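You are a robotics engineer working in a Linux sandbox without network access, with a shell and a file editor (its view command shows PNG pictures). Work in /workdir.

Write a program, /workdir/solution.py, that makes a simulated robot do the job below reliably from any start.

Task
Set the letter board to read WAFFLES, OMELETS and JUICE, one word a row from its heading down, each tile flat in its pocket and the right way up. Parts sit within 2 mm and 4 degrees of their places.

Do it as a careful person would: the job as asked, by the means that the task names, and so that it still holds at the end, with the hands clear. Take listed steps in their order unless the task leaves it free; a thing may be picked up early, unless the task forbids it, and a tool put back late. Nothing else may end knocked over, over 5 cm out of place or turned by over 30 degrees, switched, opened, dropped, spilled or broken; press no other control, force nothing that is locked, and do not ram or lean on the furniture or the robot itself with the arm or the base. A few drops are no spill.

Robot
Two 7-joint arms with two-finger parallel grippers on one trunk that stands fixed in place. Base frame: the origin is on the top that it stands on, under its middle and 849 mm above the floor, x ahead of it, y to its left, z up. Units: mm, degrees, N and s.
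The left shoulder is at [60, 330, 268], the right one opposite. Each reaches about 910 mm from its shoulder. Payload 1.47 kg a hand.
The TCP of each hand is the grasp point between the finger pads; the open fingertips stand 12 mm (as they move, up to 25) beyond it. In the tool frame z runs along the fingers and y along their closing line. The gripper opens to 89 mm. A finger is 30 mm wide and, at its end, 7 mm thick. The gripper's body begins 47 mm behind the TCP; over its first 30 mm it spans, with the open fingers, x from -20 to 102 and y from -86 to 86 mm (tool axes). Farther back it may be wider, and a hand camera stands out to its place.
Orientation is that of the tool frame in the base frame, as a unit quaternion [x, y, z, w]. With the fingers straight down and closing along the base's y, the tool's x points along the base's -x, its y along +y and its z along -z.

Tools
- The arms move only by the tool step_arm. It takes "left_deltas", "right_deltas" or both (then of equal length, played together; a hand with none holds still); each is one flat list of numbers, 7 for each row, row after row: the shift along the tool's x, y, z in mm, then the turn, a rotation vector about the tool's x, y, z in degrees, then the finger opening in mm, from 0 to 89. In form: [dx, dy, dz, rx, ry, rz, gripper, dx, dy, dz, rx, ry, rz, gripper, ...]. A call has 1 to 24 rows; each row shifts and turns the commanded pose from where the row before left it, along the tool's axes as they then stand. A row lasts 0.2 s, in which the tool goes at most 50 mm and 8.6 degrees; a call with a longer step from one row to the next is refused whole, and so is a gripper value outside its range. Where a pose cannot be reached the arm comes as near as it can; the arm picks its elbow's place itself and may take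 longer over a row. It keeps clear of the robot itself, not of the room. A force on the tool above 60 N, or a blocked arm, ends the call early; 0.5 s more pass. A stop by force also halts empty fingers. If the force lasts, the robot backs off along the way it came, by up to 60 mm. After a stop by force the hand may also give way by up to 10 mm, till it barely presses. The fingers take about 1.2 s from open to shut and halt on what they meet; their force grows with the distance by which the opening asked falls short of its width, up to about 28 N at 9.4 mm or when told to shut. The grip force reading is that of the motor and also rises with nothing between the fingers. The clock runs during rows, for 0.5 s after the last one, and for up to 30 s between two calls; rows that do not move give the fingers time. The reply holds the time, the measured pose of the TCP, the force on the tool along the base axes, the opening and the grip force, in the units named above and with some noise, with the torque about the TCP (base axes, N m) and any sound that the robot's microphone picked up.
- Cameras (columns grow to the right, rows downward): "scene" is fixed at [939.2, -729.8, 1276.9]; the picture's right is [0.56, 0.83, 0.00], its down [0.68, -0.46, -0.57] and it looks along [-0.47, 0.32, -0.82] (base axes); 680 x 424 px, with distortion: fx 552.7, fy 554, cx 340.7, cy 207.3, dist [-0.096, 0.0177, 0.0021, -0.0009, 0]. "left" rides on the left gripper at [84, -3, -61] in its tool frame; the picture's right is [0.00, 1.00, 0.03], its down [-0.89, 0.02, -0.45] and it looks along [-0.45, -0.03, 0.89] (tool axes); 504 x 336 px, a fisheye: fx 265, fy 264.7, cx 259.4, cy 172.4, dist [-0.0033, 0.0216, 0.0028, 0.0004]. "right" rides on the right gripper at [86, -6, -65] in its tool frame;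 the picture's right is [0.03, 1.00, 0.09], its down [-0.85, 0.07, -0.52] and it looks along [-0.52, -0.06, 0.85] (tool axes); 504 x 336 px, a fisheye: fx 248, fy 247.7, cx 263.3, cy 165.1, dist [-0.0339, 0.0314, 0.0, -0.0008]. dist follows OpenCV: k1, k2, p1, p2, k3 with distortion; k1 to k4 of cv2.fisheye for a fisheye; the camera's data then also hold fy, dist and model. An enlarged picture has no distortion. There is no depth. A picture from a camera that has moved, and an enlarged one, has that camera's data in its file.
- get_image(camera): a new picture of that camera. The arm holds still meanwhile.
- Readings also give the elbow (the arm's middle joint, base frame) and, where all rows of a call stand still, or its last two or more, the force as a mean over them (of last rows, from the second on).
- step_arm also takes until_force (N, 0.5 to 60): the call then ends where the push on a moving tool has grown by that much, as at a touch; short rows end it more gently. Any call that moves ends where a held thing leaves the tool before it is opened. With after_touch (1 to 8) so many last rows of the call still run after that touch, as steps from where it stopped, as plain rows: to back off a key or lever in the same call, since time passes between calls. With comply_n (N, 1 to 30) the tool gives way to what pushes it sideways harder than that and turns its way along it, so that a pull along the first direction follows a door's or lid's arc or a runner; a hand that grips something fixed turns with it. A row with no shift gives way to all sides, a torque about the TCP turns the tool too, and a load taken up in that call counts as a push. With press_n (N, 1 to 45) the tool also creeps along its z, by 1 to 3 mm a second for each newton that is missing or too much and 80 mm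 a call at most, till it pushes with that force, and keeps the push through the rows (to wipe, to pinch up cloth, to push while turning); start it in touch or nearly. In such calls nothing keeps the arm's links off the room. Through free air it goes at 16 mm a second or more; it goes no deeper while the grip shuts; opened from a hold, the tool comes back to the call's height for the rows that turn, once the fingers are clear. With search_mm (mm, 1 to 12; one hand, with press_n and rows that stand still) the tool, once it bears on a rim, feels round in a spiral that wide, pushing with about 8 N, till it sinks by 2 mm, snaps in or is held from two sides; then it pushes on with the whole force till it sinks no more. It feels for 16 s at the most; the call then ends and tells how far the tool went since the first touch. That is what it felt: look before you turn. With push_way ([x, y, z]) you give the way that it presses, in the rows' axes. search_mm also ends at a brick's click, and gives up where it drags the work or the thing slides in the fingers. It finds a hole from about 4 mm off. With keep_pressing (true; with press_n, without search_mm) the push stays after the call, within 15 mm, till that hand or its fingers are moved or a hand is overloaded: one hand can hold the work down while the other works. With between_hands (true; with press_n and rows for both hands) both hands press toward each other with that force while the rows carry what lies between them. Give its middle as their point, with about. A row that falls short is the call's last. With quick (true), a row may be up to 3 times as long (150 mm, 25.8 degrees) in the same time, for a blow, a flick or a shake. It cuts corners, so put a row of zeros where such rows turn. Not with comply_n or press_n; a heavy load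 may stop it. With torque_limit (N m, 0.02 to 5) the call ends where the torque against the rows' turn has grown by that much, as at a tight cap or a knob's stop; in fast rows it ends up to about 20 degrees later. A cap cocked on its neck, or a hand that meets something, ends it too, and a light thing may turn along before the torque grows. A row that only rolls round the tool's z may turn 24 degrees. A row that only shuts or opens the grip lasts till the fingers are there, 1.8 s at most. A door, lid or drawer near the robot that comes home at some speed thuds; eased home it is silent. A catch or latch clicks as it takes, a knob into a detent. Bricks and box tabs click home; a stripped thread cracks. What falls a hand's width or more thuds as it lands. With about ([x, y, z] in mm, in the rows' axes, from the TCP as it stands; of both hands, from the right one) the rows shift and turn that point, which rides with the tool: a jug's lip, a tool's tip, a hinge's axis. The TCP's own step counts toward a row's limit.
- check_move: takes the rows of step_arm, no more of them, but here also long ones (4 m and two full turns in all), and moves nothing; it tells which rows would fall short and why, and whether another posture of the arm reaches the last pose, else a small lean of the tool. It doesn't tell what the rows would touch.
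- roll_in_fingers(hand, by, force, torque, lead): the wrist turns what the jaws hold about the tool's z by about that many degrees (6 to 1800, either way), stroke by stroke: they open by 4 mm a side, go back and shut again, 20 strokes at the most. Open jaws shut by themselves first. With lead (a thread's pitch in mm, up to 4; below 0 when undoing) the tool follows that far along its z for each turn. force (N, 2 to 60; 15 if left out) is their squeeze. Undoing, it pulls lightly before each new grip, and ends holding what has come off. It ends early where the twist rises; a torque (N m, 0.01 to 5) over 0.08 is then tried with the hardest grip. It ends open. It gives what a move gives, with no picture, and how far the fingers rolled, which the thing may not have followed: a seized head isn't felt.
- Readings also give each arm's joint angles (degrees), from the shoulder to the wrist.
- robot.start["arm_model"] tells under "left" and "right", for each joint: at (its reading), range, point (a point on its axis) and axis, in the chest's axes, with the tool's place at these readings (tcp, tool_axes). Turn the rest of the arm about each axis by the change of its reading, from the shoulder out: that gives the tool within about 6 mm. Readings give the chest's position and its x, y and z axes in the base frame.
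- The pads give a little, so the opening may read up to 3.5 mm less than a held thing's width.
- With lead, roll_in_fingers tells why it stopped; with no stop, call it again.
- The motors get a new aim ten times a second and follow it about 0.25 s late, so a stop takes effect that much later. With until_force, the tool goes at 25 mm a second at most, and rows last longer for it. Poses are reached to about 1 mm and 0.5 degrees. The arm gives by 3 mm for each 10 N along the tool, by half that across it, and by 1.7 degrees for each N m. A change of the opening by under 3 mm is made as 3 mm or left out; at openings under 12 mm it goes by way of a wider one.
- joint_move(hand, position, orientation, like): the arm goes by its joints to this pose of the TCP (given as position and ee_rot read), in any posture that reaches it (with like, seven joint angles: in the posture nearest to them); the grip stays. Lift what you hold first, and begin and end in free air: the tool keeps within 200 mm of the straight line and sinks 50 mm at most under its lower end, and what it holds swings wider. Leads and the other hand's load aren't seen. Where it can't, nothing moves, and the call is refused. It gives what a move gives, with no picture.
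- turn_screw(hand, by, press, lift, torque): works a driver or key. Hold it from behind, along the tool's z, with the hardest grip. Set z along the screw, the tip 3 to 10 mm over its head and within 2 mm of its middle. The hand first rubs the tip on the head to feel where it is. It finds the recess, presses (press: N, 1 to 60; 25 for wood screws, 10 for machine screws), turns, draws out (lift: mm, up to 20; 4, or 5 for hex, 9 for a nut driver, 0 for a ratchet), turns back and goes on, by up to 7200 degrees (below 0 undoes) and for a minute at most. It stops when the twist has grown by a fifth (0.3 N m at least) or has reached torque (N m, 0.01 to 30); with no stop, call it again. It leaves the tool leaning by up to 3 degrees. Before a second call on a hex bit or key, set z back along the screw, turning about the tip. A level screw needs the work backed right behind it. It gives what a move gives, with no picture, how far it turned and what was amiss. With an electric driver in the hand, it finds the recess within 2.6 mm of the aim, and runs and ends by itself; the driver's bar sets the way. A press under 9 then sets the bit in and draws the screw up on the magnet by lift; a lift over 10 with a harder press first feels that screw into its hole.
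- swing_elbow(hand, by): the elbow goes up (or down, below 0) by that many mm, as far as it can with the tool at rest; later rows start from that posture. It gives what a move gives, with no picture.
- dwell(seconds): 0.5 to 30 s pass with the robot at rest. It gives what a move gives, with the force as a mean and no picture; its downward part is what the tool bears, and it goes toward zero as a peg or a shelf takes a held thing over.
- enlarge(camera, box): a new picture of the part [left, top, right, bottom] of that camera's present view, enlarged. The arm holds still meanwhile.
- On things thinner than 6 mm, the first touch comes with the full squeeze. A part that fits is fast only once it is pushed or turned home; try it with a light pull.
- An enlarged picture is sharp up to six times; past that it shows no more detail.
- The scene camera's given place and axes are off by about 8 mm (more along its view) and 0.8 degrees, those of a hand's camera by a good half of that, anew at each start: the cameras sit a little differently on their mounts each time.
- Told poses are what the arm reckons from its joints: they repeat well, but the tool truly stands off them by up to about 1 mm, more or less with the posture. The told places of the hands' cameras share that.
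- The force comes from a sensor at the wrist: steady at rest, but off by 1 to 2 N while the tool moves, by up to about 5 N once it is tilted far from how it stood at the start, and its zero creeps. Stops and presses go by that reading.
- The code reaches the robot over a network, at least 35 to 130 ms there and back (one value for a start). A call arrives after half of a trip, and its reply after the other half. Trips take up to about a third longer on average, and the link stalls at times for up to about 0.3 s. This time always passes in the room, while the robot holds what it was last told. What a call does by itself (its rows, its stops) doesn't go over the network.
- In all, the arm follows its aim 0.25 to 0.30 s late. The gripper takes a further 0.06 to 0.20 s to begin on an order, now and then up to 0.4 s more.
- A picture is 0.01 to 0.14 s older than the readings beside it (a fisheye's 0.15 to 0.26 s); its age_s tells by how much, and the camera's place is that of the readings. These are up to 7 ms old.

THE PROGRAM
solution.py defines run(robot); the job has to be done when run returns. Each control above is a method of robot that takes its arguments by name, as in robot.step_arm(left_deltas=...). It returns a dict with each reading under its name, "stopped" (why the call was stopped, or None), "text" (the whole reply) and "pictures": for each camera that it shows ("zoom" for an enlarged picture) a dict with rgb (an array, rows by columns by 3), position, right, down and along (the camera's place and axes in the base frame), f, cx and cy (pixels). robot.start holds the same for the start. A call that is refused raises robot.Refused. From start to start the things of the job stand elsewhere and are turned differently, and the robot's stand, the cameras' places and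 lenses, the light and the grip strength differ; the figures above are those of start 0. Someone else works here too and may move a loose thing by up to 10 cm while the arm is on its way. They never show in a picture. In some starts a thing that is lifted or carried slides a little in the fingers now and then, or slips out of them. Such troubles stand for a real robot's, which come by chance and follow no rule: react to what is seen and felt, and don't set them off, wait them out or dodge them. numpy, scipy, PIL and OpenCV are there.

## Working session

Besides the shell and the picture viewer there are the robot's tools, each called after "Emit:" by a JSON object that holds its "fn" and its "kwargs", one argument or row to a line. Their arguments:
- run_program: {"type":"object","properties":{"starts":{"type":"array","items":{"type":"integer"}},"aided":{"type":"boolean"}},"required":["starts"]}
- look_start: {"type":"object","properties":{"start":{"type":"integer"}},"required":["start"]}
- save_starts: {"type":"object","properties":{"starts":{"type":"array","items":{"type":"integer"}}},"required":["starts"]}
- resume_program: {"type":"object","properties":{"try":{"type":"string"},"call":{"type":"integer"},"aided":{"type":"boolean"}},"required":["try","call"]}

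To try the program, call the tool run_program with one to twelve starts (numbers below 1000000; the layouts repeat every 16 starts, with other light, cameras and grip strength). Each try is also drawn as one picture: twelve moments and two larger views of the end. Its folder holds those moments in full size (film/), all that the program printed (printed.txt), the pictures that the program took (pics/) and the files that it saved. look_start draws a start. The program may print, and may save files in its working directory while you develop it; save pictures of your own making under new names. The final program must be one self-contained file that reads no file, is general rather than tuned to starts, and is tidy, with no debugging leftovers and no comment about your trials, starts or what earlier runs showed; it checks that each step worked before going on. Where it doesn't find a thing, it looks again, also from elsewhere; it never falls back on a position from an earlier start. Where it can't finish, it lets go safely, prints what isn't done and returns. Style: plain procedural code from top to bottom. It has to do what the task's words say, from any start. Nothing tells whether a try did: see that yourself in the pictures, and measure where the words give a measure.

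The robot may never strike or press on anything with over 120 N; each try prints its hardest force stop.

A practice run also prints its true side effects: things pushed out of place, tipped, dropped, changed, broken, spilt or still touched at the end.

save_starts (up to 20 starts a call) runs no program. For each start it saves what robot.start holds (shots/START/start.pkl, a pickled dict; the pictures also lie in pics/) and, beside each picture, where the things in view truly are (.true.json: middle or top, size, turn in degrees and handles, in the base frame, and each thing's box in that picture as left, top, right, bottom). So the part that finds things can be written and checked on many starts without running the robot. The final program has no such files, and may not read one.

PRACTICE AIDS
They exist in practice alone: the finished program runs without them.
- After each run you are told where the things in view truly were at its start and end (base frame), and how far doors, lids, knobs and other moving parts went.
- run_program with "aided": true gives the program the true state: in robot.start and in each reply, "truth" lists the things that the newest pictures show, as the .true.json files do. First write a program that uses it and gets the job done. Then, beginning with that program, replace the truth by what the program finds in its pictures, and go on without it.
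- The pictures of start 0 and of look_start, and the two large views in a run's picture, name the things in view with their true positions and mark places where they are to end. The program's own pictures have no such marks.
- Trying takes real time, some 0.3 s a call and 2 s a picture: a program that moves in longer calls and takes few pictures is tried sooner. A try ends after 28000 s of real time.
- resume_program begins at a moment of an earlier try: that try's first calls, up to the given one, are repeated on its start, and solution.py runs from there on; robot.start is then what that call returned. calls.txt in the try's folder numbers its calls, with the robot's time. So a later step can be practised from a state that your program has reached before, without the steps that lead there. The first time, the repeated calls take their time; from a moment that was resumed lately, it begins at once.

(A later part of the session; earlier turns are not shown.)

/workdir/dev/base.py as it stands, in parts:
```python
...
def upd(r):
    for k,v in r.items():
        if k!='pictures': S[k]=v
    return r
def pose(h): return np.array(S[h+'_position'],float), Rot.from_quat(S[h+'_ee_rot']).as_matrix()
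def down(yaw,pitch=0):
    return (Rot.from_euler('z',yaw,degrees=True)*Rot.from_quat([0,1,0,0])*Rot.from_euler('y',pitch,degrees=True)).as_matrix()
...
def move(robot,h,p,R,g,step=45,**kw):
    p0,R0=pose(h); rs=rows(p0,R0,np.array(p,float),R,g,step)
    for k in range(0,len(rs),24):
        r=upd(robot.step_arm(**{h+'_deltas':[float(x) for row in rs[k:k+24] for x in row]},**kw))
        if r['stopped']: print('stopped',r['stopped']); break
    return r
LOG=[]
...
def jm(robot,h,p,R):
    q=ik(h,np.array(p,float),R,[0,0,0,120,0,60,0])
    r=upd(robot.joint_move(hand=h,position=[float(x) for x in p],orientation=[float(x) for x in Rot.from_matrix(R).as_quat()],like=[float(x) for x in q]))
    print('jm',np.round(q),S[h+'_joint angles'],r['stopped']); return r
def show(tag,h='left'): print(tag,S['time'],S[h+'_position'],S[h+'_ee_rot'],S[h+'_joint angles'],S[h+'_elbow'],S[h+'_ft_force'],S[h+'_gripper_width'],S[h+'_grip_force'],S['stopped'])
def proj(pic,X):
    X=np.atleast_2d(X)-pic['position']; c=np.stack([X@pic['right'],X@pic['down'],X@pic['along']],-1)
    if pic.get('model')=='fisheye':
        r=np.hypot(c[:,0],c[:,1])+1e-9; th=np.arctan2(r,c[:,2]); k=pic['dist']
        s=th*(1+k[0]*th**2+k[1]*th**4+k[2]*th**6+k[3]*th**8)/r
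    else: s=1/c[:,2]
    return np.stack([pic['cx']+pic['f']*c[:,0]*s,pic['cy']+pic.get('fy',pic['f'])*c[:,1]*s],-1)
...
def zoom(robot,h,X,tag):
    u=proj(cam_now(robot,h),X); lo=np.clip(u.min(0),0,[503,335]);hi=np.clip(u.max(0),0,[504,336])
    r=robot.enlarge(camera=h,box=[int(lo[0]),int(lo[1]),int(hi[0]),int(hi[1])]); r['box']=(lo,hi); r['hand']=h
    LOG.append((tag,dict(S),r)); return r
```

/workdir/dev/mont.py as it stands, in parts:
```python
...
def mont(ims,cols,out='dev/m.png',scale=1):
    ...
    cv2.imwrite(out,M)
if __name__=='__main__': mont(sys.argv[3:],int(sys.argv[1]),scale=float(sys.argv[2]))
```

```bash
cd /workdir; cat > dev/d.py <<'E'
import sys; sys.path.insert(0,'dev')
from base import *; from mont import mont
T,L=pickle.load(open('runs/006_start8/log.pkl','rb'))
b=T[0];c=np.array(b['centre']); Rb=Rot.from_euler('z',b['yaw'],degrees=True).as_matrix()
ims=[]
for tag,s,r in L:
    p=r['pictures']['zoom']
    if tag=='board': ims.append(p['rgb'][...,::-1])
    print(tag,np.round(r['box']).ravel(),p['f'],p['cx'],p['cy'],p['rgb'].shape,np.round(Rot.from_quat(s[r['hand']+'_ee_rot']).inv().apply(p['along']),3),len(r['truth']))
mont(ims[:6],3,'dev/m1.png',0.7)
p=L[0][2]['pictures']['zoom']
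k=4
u,v=np.meshgrid(np.arange(-190*k,190*k)/k,-np.arange(-135*k,135*k)/k)
X=np.stack([u,v,0*u],-1).reshape(-1,3)@Rb.T+[c[0],c[1],12]
m=proj(p,X).reshape(*u.shape,2).astype(np.float32)
cv2.imwrite('dev/m.png',cv2.remap(p['rgb'][...,::-1],m,None,cv2.INTER_CUBIC))
E
python3 dev/d.py | head -14
```

```text
board [ 93.   8. 440. 294.] 239.5 219.9 287.8 (504, 504, 3) [-0.502 -0.05   0.864] 16
board [101.   0. 399. 300.] 295.3 255.5 294.8 (504, 504, 3) [-0.502 -0.05   0.863] 16
board [100.   0. 401. 300.] 290.0 255.5 294.4 (504, 504, 3) [-0.501 -0.051  0.864] 16
board [ 44.   0. 462. 276.] 173.5 249.7 299.7 (504, 504, 3) [-0.502 -0.05   0.863] 16
board [ 88.   0. 504. 317.] 117.5 251.8 251.8 (504, 504, 3) [-0.502 -0.05   0.863] 16
board [ 37.   0. 492. 336.] 117.5 251.8 251.8 (504, 504, 3) [-0.503 -0.053  0.863] 16
tile0 [227.  66. 315. 153.] 1303.0 139.8 594.5 (504, 504, 3) [-0.5   -0.053  0.864] 16
tile6 [228.  68. 315. 153.] 1323.5 138.7 590.6 (504, 504, 3) [-0.501 -0.053  0.864] 16
tile7 [229.  64. 319. 154.] 1266.8 128.3 586.9 (504, 504, 3) [-0.502 -0.051  0.863] 16
tile10 [225.  63. 317. 153.] 1255.8 146.1 586.2 (504, 504, 3) [-0.502 -0.051  0.864] 16
tile12 [229.  67. 319. 156.] 1274.9 125.0 577.3 (504, 504, 3) [-0.503 -0.051  0.863] 16
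board [ 36.   0. 421. 301.] 212.6 286.2 292.4 (504, 504, 3) [-0.588  0.055  0.807] 16
board [ 53.   0. 427. 287.] 223.9 260.4 302.6 (504, 504, 3) [-0.588  0.056  0.807] 16
board [ 54.   0. 426. 287.] 224.8 261.5 302.8 (504, 504, 3) [-0.588  0.055  0.807] 16
```

View /workdir/dev/m1.png

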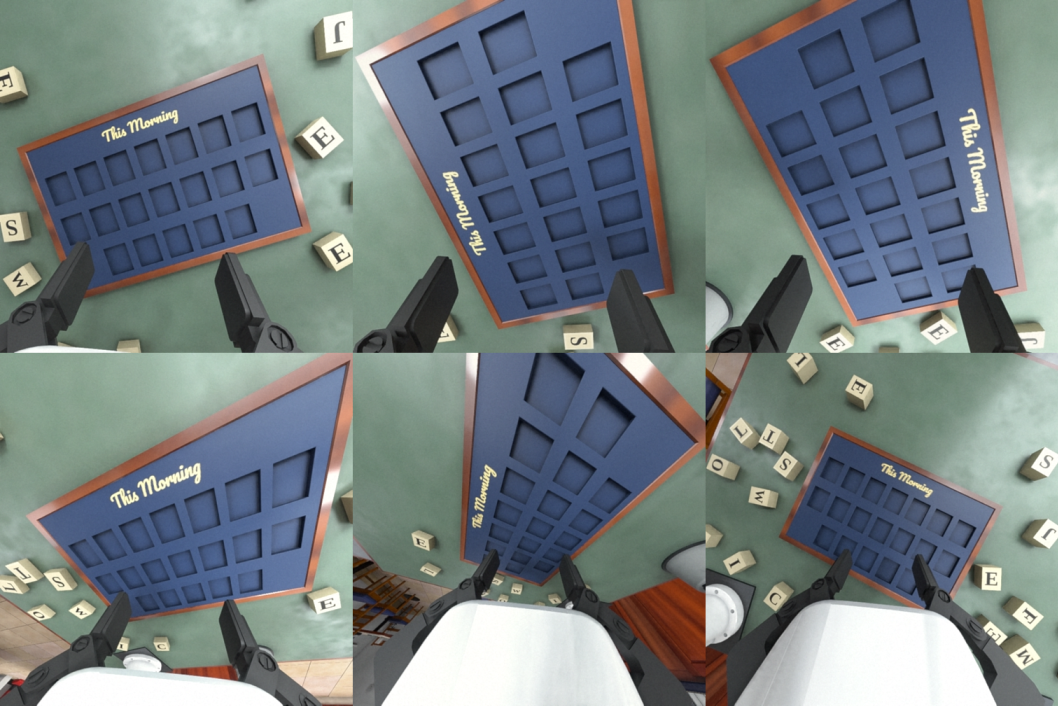

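View /workdir/dev/m.png

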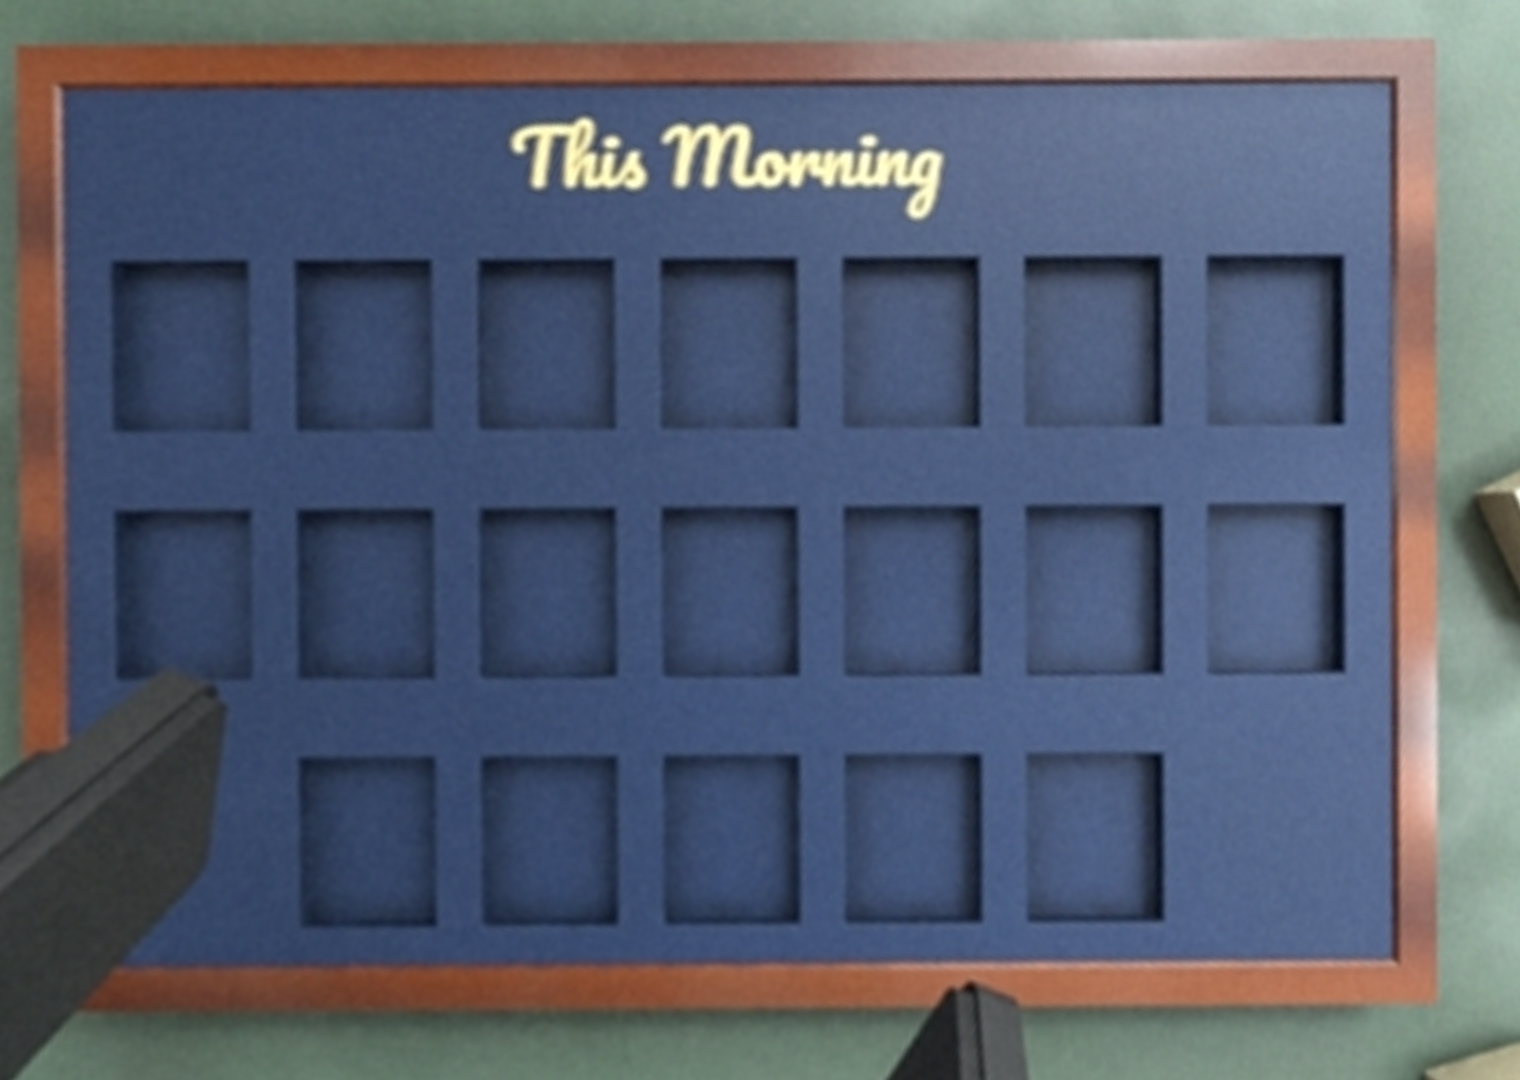

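```bash
cd /workdir; cat > dev/e.py <<'E'
import sys; sys.path.insert(0,'dev')
from base import *; from mont import mont
from scipy.optimize import least_squares
from scipy.ndimage import gaussian_filter1d
def cam(p,m):
    R=np.array([p['right'],p['down'],p['along']]).T
    return p['position']+R@m[:3], R@cv2.Rodrigues(np.radians(m[3:6]))[0], p['f']*(1+m[6]/100)
def pj(p,m,X):
    t,R,f=cam(p,m); c=(X-t)@R
    return c[:,:2]/np.maximum(c[:,2:],1)*f+[p['cx']+OFF,p['cy']+OFF]
OFF=0
def edges(g,u,n,rng):
    s=np.arange(-rng-2,rng+2.01,.5); t=np.stack([-n[:,1],n[:,0]],1)
    pr=0
    for k in(-2,-1,0,1,2):
        m=(u[:,None]+n[:,None]*s[None,:,None]+k*t[:,None]).astype(np.float32)
        pr=pr+cv2.remap(g,m,None,cv2.INTER_CUBIC,borderMode=cv2.BORDER_REPLICATE)/5
    d=gaussian_filter1d(pr,1.5,axis=1,order=1)*2
    i=np.argmax(d[:,4:-4],1)+4; r=np.arange(len(u)); a,b,c=d[r,i-1],d[r,i],d[r,i+1]
    ok=(b>=a)&(b>=c)&(b>0.02)&(u.min(1)>5)&(u.max(1)<499)
    return s[i]+.5*np.clip(.5*(a-c)/(a-2*b+c-1e-9),-1,1),ok
P=[(i,j) for j in range(3) for i in (range(-3,4) if j<2 else range(-2,3))]
E=np.array([(i,j,nx+a*abs(ny),ny+a*abs(nx),nx,ny) for i,j in P for nx,ny in[(1,0),(-1,0),(0,1),(0,-1)] for a in(-.6,-.2,.2,.6)])
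def model(x):
    R=Rot.from_euler('zyx',[x[3],x[8],x[9]],degrees=True).as_matrix()
    X=np.stack([E[:,0]*44+E[:,2]*x[6]/2,(43-E[:,1]*x[5])+E[:,3]*x[7]/2,0*E[:,0]],1)*x[4]
    return X@R.T+x[:3], np.c_[E[:,4:],0*E[:,0]]@R.T
if __name__=='__main__':
  for run in['006_start8','006_start11']:
   for fixf,OFF in((1,0),(0,0),(1,-.5),(0,-.5)):
    T,L=pickle.load(open(f'runs/{run}/log.pkl','rb'));b=T[0]
    V=[(r['pictures']['zoom'],int(r['hand']=='right')) for tag,s,r in L if tag=='board']
    G=[np.log(p['rgb'].astype(np.float32).mean(2)+10) for p,h in V]
    x=np.r_[b['centre'][:2],b['foot_top_z'][1]-3,b['yaw'],b['size'][0]/340,60,33,41,0,0,np.zeros(14),0]
    for rng in(9,6,3,2,2):
        obs=[];X,N=model(x)
        for (p,h),g in zip(V,G):
            m=x[10+7*h:17+7*h];u=pj(p,m,X);t=pj(p,m,X+np.cross([0,0,.1],N))-u;n=np.stack([-t[:,1],t[:,0]],1);n/=np.linalg.norm(n,axis=1)[:,None]
            n*=np.sign(np.sum(n*(pj(p,m,X+.1*N)-u),1))[:,None]
            o,ok=edges(g,u,n,rng);obs.append((ok,(u+n*o[:,None])[ok],n[ok]))
        def res(x,split=False):
            X,N=model(x)
            r=[np.sum((pj(p,x[10+7*h:17+7*h],X[ok])-u)*n,1)+x[24] for (p,h),(ok,u,n) in zip(V,obs)]
            if split: return r
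            return np.concatenate(r+[x[[16,23]]*(1000 if fixf or rng>3 else .01),(x[5:8]-[60,33,41])*(100 if rng>3 else 0),x[8:10]*100])
        x=least_squares(res,x,loss='soft_l1',f_scale=.2,x_scale='jac').x
    print(run,OFF,b['centre'],b['size'],b['foot_top_z'],'\n',np.round(x[:10],3),np.round(x[24],2),'\n',np.round(x[10:17],2),np.round(x[17:24],2),'\n',[float(np.round(np.median(np.abs(r)),2)) for r in res(x,True)])
    pickle.dump(x,open(f'dev/cal_{run}_{fixf}_{OFF}.pkl','wb'))
E
time python3 dev/e.py
```

```text
006_start8 0 [369.0, 31.0, 6.0] [357.0, 244.0, 18.0] [-2.0, 15.0] 
 [ 3.70217e+02  3.12390e+01  1.26210e+01 -9.82110e+01  1.04900e+00
  6.00550e+01  3.30060e+01  4.11280e+01 -1.00000e-03  0.00000e+00] 0.03 
 [ 6.77  0.13 -4.48 -0.33  0.25 -0.44  0.  ] [ 1.26 -1.25 -1.11  0.26  0.26 -0.12  0.  ] 
 [0.11, 0.35, 0.1, 0.12, 0.14, 0.31, 0.1, 0.27, 0.12, 0.11, 0.14, 0.42]
006_start8 0 [369.0, 31.0, 6.0] [357.0, 244.0, 18.0] [-2.0, 15.0] 
 [ 3.70194e+02  3.12400e+01  1.22340e+01 -9.83020e+01  1.04000e+00
  6.00380e+01  3.31340e+01  4.12420e+01 -1.00000e-03  1.00000e-03] -0.04 
 [ 6.91 -0.31 -3.56 -0.38  0.23 -0.35  0.66] [ 1.17 -1.83 -0.72  0.22  0.23 -0.04  0.95] 
 [0.11, 0.37, 0.1, 0.11, 0.11, 0.38, 0.07, 0.23, 0.11, 0.12, 0.15, 0.27]
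006_start8 -0.5 [369.0, 31.0, 6.0] [357.0, 244.0, 18.0] [-2.0, 15.0] 
 [ 3.7017e+02  3.1230e+01  1.2780e+01 -9.8167e+01  1.0490e+00  6.0062e+01
  3.2981e+01  4.1103e+01  0.0000e+00  1.0000e-03] 0.04 
 [ 6.27 -0.29 -4.55 -0.33  0.25 -0.45  0.  ] [ 1.01 -1.51 -1.06  0.31  0.21 -0.17  0.  ] 
 [0.1, 0.23, 0.15, 0.1, 0.2, 0.17, 0.1, 0.3, 0.1, 0.16, 0.19, 0.3]
006_start8 -0.5 [369.0, 31.0, 6.0] [357.0, 244.0, 18.0] [-2.0, 15.0] 
 [ 3.70145e+02  3.12400e+01  1.25280e+01 -9.82360e+01  1.04200e+00
  6.00440e+01  3.31060e+01  4.12110e+01  0.00000e+00  1.00000e-03] -0.02 
 [ 6.39 -0.6  -3.86 -0.37  0.24 -0.38  0.53] [ 0.94 -1.92 -0.74  0.29  0.19 -0.1   0.75] 
 [0.1, 0.24, 0.13, 0.09, 0.17, 0.23, 0.07, 0.27, 0.11, 0.17, 0.18, 0.26]
006_start11 0 [346.0, 30.0, 0.0] [343.0, 234.0, 19.0] [-10.0, 9.0] 
 [ 3.45822e+02  3.02150e+01  7.67100e+00  9.58880e+01  1.00800e+00
  5.99680e+01  3.30420e+01  4.11860e+01 -1.00000e-03 -1.00000e-03] -0.04 
 [-0.61  2.25 -6.09 -0.28 -0.08  0.2  -0.  ] [-3.42 -2.51 -3.67 -0.18 -0.12  0.47  0.  ] 
 [0.16, 0.15, 0.24, 0.15, 0.22, 0.16, 0.25, 0.1, 0.13, 0.14, 0.23, 0.23]
006_start11 0 [346.0, 30.0, 0.0] [343.0, 234.0, 19.0] [-10.0, 9.0] 
 [ 3.4583e+02  3.0210e+01  7.7270e+00  9.5901e+01  1.0090e+00  5.9966e+01
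  3.3057e+01  4.1195e+01 -0.0000e+00 -1.0000e-03] -0.05 
 [-0.55  2.24 -5.71 -0.29 -0.09  0.19 -0.37] [-3.42 -2.49 -4.07 -0.18 -0.11  0.46  0.1 ] 
 [0.14, 0.14, 0.25, 0.17, 0.2, 0.17, 0.25, 0.1, 0.13, 0.13, 0.21, 0.23]
006_start11 -0.5 [346.0, 30.0, 0.0] [343.0, 234.0, 19.0] [-10.0, 9.0] 
 [ 3.45816e+02  3.01930e+01  7.73900e+00  9.58620e+01  1.00900e+00
  5.99710e+01  3.30540e+01  4.12050e+01 -1.00000e-03  1.00000e-03] -0.05 
 [-0.88  2.03 -6.12 -0.22 -0.13  0.23 -0.  ] [-3.63 -2.72 -3.8  -0.14 -0.16  0.51  0.  ] 
 [0.18, 0.16, 0.24, 0.22, 0.27, 0.18, 0.22, 0.11, 0.15, 0.15, 0.21, 0.25]
006_start11 -0.5 [346.0, 30.0, 0.0] [343.0, 234.0, 19.0] [-10.0, 9.0] 
 [ 3.45825e+02  3.01840e+01  7.89200e+00  9.58500e+01  1.01200e+00
  5.99740e+01  3.30460e+01  4.11940e+01 -0.00000e+00  1.00000e-03] -0.04 
 [-0.77  2.12 -5.86 -0.23 -0.14  0.24 -0.61] [-3.62 -2.61 -4.3  -0.13 -0.17  0.52 -0.14] 
 [0.15, 0.16, 0.24, 0.21, 0.22, 0.17, 0.24, 0.1, 0.15, 0.15, 0.19, 0.24]
real	0m6.216s
user	0m11.441s
sys	0m0.176s
```

```bash
cd /workdir; python3 - <<'E'
import json,numpy as np
p=json.load(open('runs/004_start3/pics/007_zoom.json'))
for n,(u,v) in dict(C=(205,162),U=(392,317),I=(85,321)).items():
    d=np.array(p['along'])+np.array(p['right'])*(u-p['cx'])/p['f']+np.array(p['down'])*(v-p['cy'])/p['f']
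    print(n,np.round(p['position']+d*(12-p['position'][2])/d[2]))
E
cat dev/base.py > solution.py; cat >> solution.py <<'E'
def run(robot):
    upd(robot.start)
    T=robot.start['truth']; b=T[0]; c=np.array(b['centre']); Rb=Rot.from_euler('z',b['yaw'],degrees=True).as_matrix()
    C=np.array([c+Rb@[i*90,j*90,0] for i in(-1,1) for j in(-1,1)])
    W=dict(W=(526,-408),A=(422,348),F=(354,433),L=(555,-280),E=(386,-211),S=(402,227),O=(384,-387),M=(269,-266),T=(401,-299),J=(535,313),U=(497,284),I=(464,-316),C=(174,-88),s=(465,-232))
    for h,o,s in(('left','right',1),('right','left',-1)):
        jm(robot,o,[260,-s*380,320],down(180))
        for k,(yaw,pitch,d) in enumerate([(180,25,240),(90,10,230),(270,10,230),(180,0,180),(135,0,170),(225,30,170)]):
            R=down(yaw-s*30,pitch); p=c-R@(np.array([90,0,-63])+d*np.array([-.42,0,.9]))
            if k==0: jm(robot,h,p,R)
            else: move(robot,h,p,R,89)
            upd(robot.dwell(seconds=0.6)); zoom(robot,h,C,'board')
        for k,t in W.items():
            x=np.array([*t,12.])
            if x[1]*s>0:
                az=np.degrees(np.arctan2(x[1]-s*330,x[0]-60))
                for n,(a,pitch,v) in enumerate([(-120,15,[-.26,0,.96]),(120,15,[-.26,0,.96]),(60,0,[-.6,0,.8])]):
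                    R=down(180+az+a,pitch); p=x-R@(np.array([90,0,-63])+(180 if n<2 else 165)*np.array(v))
                    if n<2: jm(robot,h,p+[0,0,90],R)
                    move(robot,h,p,R,89); upd(robot.dwell(seconds=0.6))
                    zoom(robot,h,x+[[36,0,0],[-36,0,0],[0,36,0],[0,-36,0],[25,25,0],[-25,25,0],[25,-25,0],[-25,-25,0]],'tile'+k)
                    move(robot,h,p+[0,0,90],R,89)
        p,R=pose(h); move(robot,h,[p[0],p[1],250],R,89)
    pickle.dump((T,LOG),open('log.pkl','wb'))
E
sed -i "s/print('jm',np.round(q),S\[h+'_joint angles'\],r\['stopped'\]); //" solution.py
```

```text
C [186. -89.  12.]
U [457. 293.  12.]
I [ 496. -285.   12.]
```

```bash
cd /workdir; sed -i 's/U=(497,284),I=(464,-316),C=(174,-88)/U=(457,293),I=(496,-285),C=(186,-89)/' solution.py
```

```text
(no output)
```

Emit:
{"fn": "run_program", "kwargs": {
  "starts": [3],
  "aided": true
}}

```text
start 3: the program ran to its end; ended at 387 s after 236 calls; force stops 0; side effects: none; picture: runs/007_start3/film.png
truly, at the start (base frame, mm): letter board middle [399.0, 1.0, 6.0], turned 90.0 degrees; letter tile middle [526.0, -408.0, 4.0], turned 83.0 degrees; letter tile middle [422.0, 348.0, 4.0], turned -146.0 degrees; letter tile middle [683.0, -245.0, 4.0], turned 83.0 degrees; letter tile middle [354.0, 433.0, 4.0], turned 11.0 degrees; letter tile middle [294.0, 304.0, 4.0], turned -64.0 degrees; letter tile middle [386.0, -211.0, 4.0], turned 93.0 degrees; letter tile middle [402.0, 227.0, 4.0], turned -54.0 degrees; letter tile middle [384.0, -387.0, 4.0], turned -144.0 degrees; letter tile middle [269.0, -266.0, 4.0], turned -78.0 degrees; letter tile middle [622.0, 320.0, 4.0], turned 142.0 degrees; letter tile middle [555.0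, -280.0, 4.0], turned -79.0 degrees; letter tile middle [220.0, 198.0, 4.0], turned 53.0 degrees; letter tile middle [401.0, -299.0, 4.0], turned 8.0 degrees; letter tile middle [465.0, -232.0, 4.0], turned -27.0 degrees; letter tile middle [535.0, 313.0, 4.0], turned 46.0 degrees
truly, at the end (base frame, mm): letter board middle [399.0, 1.0, 6.0], turned 90.0 degrees; letter tile middle [526.0, -408.0, 4.0], turned 83.0 degrees; letter tile middle [422.0, 348.0, 4.0], turned -146.0 degrees; letter tile middle [683.0, -245.0, 4.0], turned 83.0 degrees; letter tile middle [354.0, 433.0, 4.0], turned 11.0 degrees; letter tile middle [294.0, 304.0, 4.0], turned -64.0 degrees; letter tile middle [386.0, -211.0, 4.0], turned 93.0 degrees; letter tile middle [402.0, 227.0, 4.0], turned -54.0 degrees; letter tile middle [384.0, -387.0, 4.0], turned -144.0 degrees; letter tile middle [269.0, -266.0, 4.0], turned -78.0 degrees; letter tile middle [622.0, 320.0, 4.0], turned 142.0 degrees; letter tile middle [555.0, -280.0, 4.0], turned -79.0 degrees; letter tile middle [220.0, 198.0, 4.0], turned 53.0 degrees; letter tile middle [401.0, -299.0, 4.0], turned 8.0 degrees; letter tile middle [465.0, -232.0, 4.0], turned -27.0 degrees; letter tile middle [535.0, 313.0, 4.0], turned 46.0 degrees
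```

```bash
cd /workdir; sed -i "s/for run in\['006_start8','006_start11'\]/for run in sys.argv[1:]/; s/for fixf,OFF in((1,0),(0,0),(1,-.5),(0,-.5))/for fixf,OFF in((1,0),(0,0))/" dev/e.py; python3 - <<'E'
import numpy as np,sys,runpy
np.set_printoptions(suppress=True,linewidth=200)
sys.argv=['e','007_start3']; runpy.run_path('dev/e.py',run_name='__main__')
E
cat > dev/f.py <<'E'
import sys; sys.path.insert(0,'dev')
from e import *
T,L=pickle.load(open('runs/007_start3/log.pkl','rb')); x=pickle.load(open('dev/cal_007_start3_1_0.pkl','rb'))
W=dict(W=(526,-408),A=(422,348),F=(354,433),L=(555,-280),E=(386,-211),S=(402,227),O=(384,-387),M=(269,-266),T=(401,-299),J=(535,313),U=(457,293),I=(496,-285),C=(186,-89),s=(465,-232))
ims=[];D=[]
for tag,s,r in L:
    if tag=='board': continue
    t=min(r['truth'],key=lambda t:np.hypot(*(np.array(t['centre'][:2])-W[tag[-1]])))
    p=r['pictures']['zoom'];h=int(r['hand']=='right');m=x[10+7*h:17+7*h]
    k=3.4
    u,v=np.meshgrid(np.arange(-22*k,22*k)/k,-np.arange(-26*k,26*k)/k)
    X=np.stack([u,v,0*u],-1).reshape(-1,3)@Rot.from_euler('z',t['yaw'],degrees=True).as_matrix().T+[*t['centre'][:2],12]
    ims.append(cv2.remap(p['rgb'][...,::-1],pj(p,m,X).reshape(*u.shape,2).astype(np.float32),None,cv2.INTER_CUBIC))
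    D.append((tag[-1],p,m,t))
pickle.dump(D,open('dev/tiles.pkl','wb'))
mont(ims,9)
E
python3 dev/f.py
```

```text
007_start3 0 [399.0, 1.0, 6.0] [346.0, 236.0, 20.0] [-4.0, 16.0] 
 [397.316   0.861  13.855  89.752   1.02   59.991  33.197  41.288   0.018  -0.061] -0.0 
 [ 2.93  0.56  1.22 -0.26 -0.23  0.45 -0.  ] [ 1.   -0.33 -2.36  0.08  0.17  0.09  0.  ] 
 [0.18, 0.19, 0.5, 0.24, 0.24, 0.32, 0.11, 0.19, 0.5, 0.41, 0.19, 0.46]
007_start3 0 [399.0, 1.0, 6.0] [346.0, 236.0, 20.0] [-4.0, 16.0] 
 [397.316   0.861  13.721  89.798   1.017  59.995  33.254  41.363   0.006  -0.055] -0.07 
 [ 2.86  0.44  1.87 -0.26 -0.22  0.41  0.04] [ 1.   -0.44 -2.48  0.06  0.17  0.05  0.49] 
 [0.14, 0.2, 0.45, 0.22, 0.26, 0.31, 0.14, 0.18, 0.46, 0.42, 0.2, 0.48]
```

View /workdir/dev/m.png

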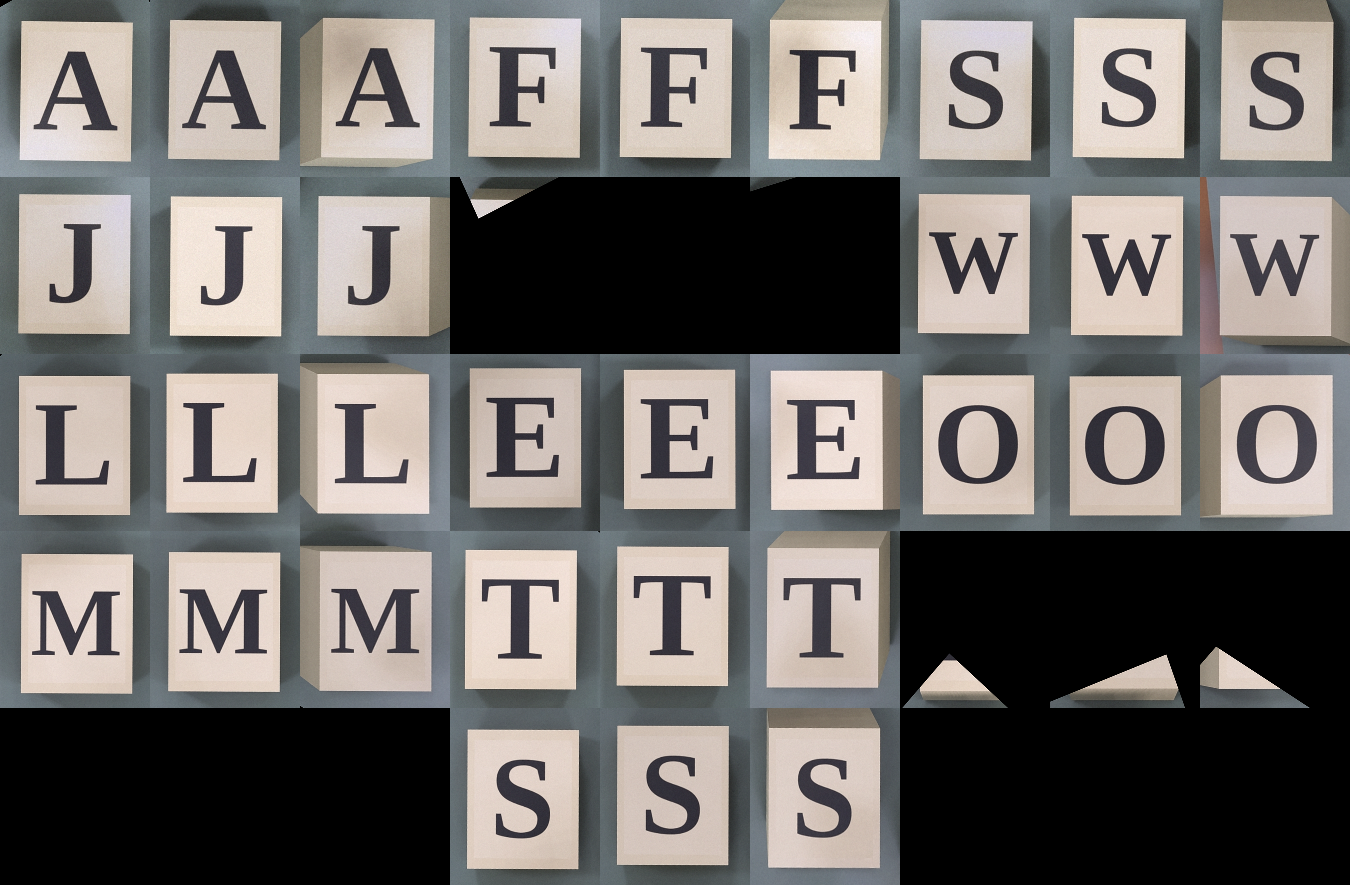

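```bash
cd /workdir; cat > dev/g.py <<'E'
import sys; sys.path.insert(0,'dev')
from e import *
np.set_printoptions(suppress=True,linewidth=200,precision=2)
D=pickle.load(open('dev/tiles.pkl','rb'))
W=dict(U=(457,293),I=(496,-285),C=(186,-89))
sc=346/340
B=np.array([(16*(nx+a*abs(ny)),20*(ny+a*abs(nx)),nx,ny) for nx,ny in[(1,0),(-1,0),(0,1),(0,-1)] for a in np.linspace(-.85,.85,15)])
def rect(p,m,x,k,hw=16,hh=20):
    u,v=np.meshgrid((np.arange(2*hw*k)+.5)/k-hw,hh-(np.arange(2*hh*k)+.5)/k)
    X=sc*np.stack([u,v,0*u],-1).reshape(-1,3)@Rot.from_euler('z',x[3],degrees=True).as_matrix().T+x[:3]
    return cv2.remap(p['rgb'].astype(np.float32).mean(2),pj(p,m,X).reshape(*u.shape,2).astype(np.float32),None,cv2.INTER_CUBIC)
acc={};first={};poses=[]
for n,(k,p,m,t) in enumerate(D):
    x=np.r_[t['centre'][:2],12,t['yaw'],1]
    if k in W:
        if k not in first:
            im=rect(p,m,np.r_[W[k],12,0],5,32,32); cs,_=cv2.findContours((im>165).astype(np.uint8),cv2.RETR_EXTERNAL,cv2.CHAIN_APPROX_NONE)
            (cx,cy),(w,h),a=cv2.minAreaRect(max(cs,key=cv2.contourArea))
            first[k]=np.r_[W[k][0]+(cx/5-32)*sc,W[k][1]-(cy/5-32)*sc,12,-a+(90 if w>h else 0)+dict(U=180,I=0,C=180)[k],1]
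        x=first[k].copy()
    g=p['rgb'].astype(np.float32).mean(2)/200
    def mod(x):
        R=Rot.from_euler('z',x[3],degrees=True).as_matrix(); return sc*np.c_[B[:,0]*x[4],B[:,1],0*B[:,0]]@R.T+x[:3],np.c_[B[:,2:],0*B[:,0]]@R.T
    for rng in(18,6,2):
        X,N=mod(x);u=pj(p,m,X);tt=pj(p,m,X+np.cross([0,0,.1],N))-u;nn=np.stack([-tt[:,1],tt[:,0]],1);nn/=np.linalg.norm(nn,axis=1)[:,None]
        nn*=-np.sign(np.sum(nn*(pj(p,m,X+.1*N)-u),1))[:,None]
        o,ok=edges(g,u,nn,rng);u=u+nn*o[:,None]
        f=least_squares(lambda x:np.sum((pj(p,m,mod(x)[0])-u)*nn,1)[ok],x,loss='cauchy',f_scale=.3 if rng<10 else 3);x=f.x
    poses.append(x)
    if n%9==0: print(k,x,np.median(np.abs(f.fun)).round(2),x[4].round(4))
    if n%3<2:
        im=rect(p,m,x,20); bg=cv2.GaussianBlur(cv2.morphologyEx(cv2.GaussianBlur(im,(0,0),4),cv2.MORPH_CLOSE,np.ones((181,181))),(0,0),20); d=np.percentile(im/bg,6)
        acc.setdefault(k.upper(),[]).append(np.clip((1-im/bg)/(1-d),0,1))
pickle.dump(poses,open('dev/tileposes.pkl','wb'))
out={};ims=[]
for k,v in acc.items():
    a=cv2.GaussianBlur(np.mean(v,0),(0,0),1); a[:30]=0;a[-30:]=0;a[:,:30]=0;a[:,-30:]=0
    big=cv2.resize(a,None,fx=4,fy=4,interpolation=cv2.INTER_CUBIC)
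    cs,_=cv2.findContours((big>.5).astype(np.uint8),cv2.RETR_LIST,cv2.CHAIN_APPROX_NONE)
    cs=sorted([c for c in cs if len(c)>300],key=len,reverse=True)
    ps=[cv2.approxPolyDP(c,7,True)[:,0] for c in cs]
    out[k]=[np.round(np.c_[(q[:,0]+.5)/80-16,20-(q[:,1]+.5)/80]*10).astype(int) for q in ps]
    al=np.vstack(cs)[:,0]; print(k,[len(q) for q in ps],(al.min(0)/80-[16,20]),(al.max(0)/80-[16,20]),np.abs(v[0]-v[1]).mean().round(3),np.abs(a-a[::-1,::-1]).mean().round(3))
    im=cv2.cvtColor((255-a*200).astype(np.uint8),cv2.COLOR_GRAY2BGR); cv2.polylines(im,[q//4 for q in ps],True,(0,0,255),2); ims.append(im)
pickle.dump(out,open('dev/glyphs.pkl','wb')); mont(ims,7,scale=.3)
E
python3 dev/g.py
```

```text
A [ 421.39  348.44   12.81 -146.8     1.  ] 0.02 1.0006
J [534.47 313.2   13.05  45.61   1.  ] 0.02 1.0002
L [ 554.24 -279.97   12.9   -79.08    1.  ] 0.01 1.0004
M [ 268.01 -266.72   13.09  -78.3     1.  ] 0.01 1.0004
C [186.36 -86.68  12.99 170.11   1.  ] 0.01 1.0006
A [24, 6] [-12.09 -11.41] [12.   11.11] 0.017 0.222
F [38] [-10.18 -11.54] [ 8.77 11.2 ] 0.017 0.182
S [69] [ -7.75 -11.41] [ 7.76 11.2 ] 0.017 0.059
J [31] [ -7.14 -11.54] [ 7.49 11.2 ] 0.017 0.159
U [43] [-11.57 -11.53] [11.41 11.2 ] 0.018 0.172
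W [31] [-12.95  -9.  ] [12.56  8.62] 0.012 0.193
L [23] [-11.19 -11.54] [ 9.91 11.2 ] 0.012 0.205
E [39] [-11.18 -11.54] [ 9.61 11.2 ] 0.012 0.163
O [32, 32] [-11.56 -11.41] [11.3 11.2] 0.012 0.029
M [36] [-12.85  -9.31] [12.26  8.99] 0.011 0.169
T [29] [-11.22 -11.54] [10.86 11.2 ] 0.011 0.077
I [23] [ -5.71 -11.54] [ 5.46 11.2 ] 0.011 0.022
C [52] [ -9.47 -11.2 ] [10.66 11.41] 0.012 0.174
```

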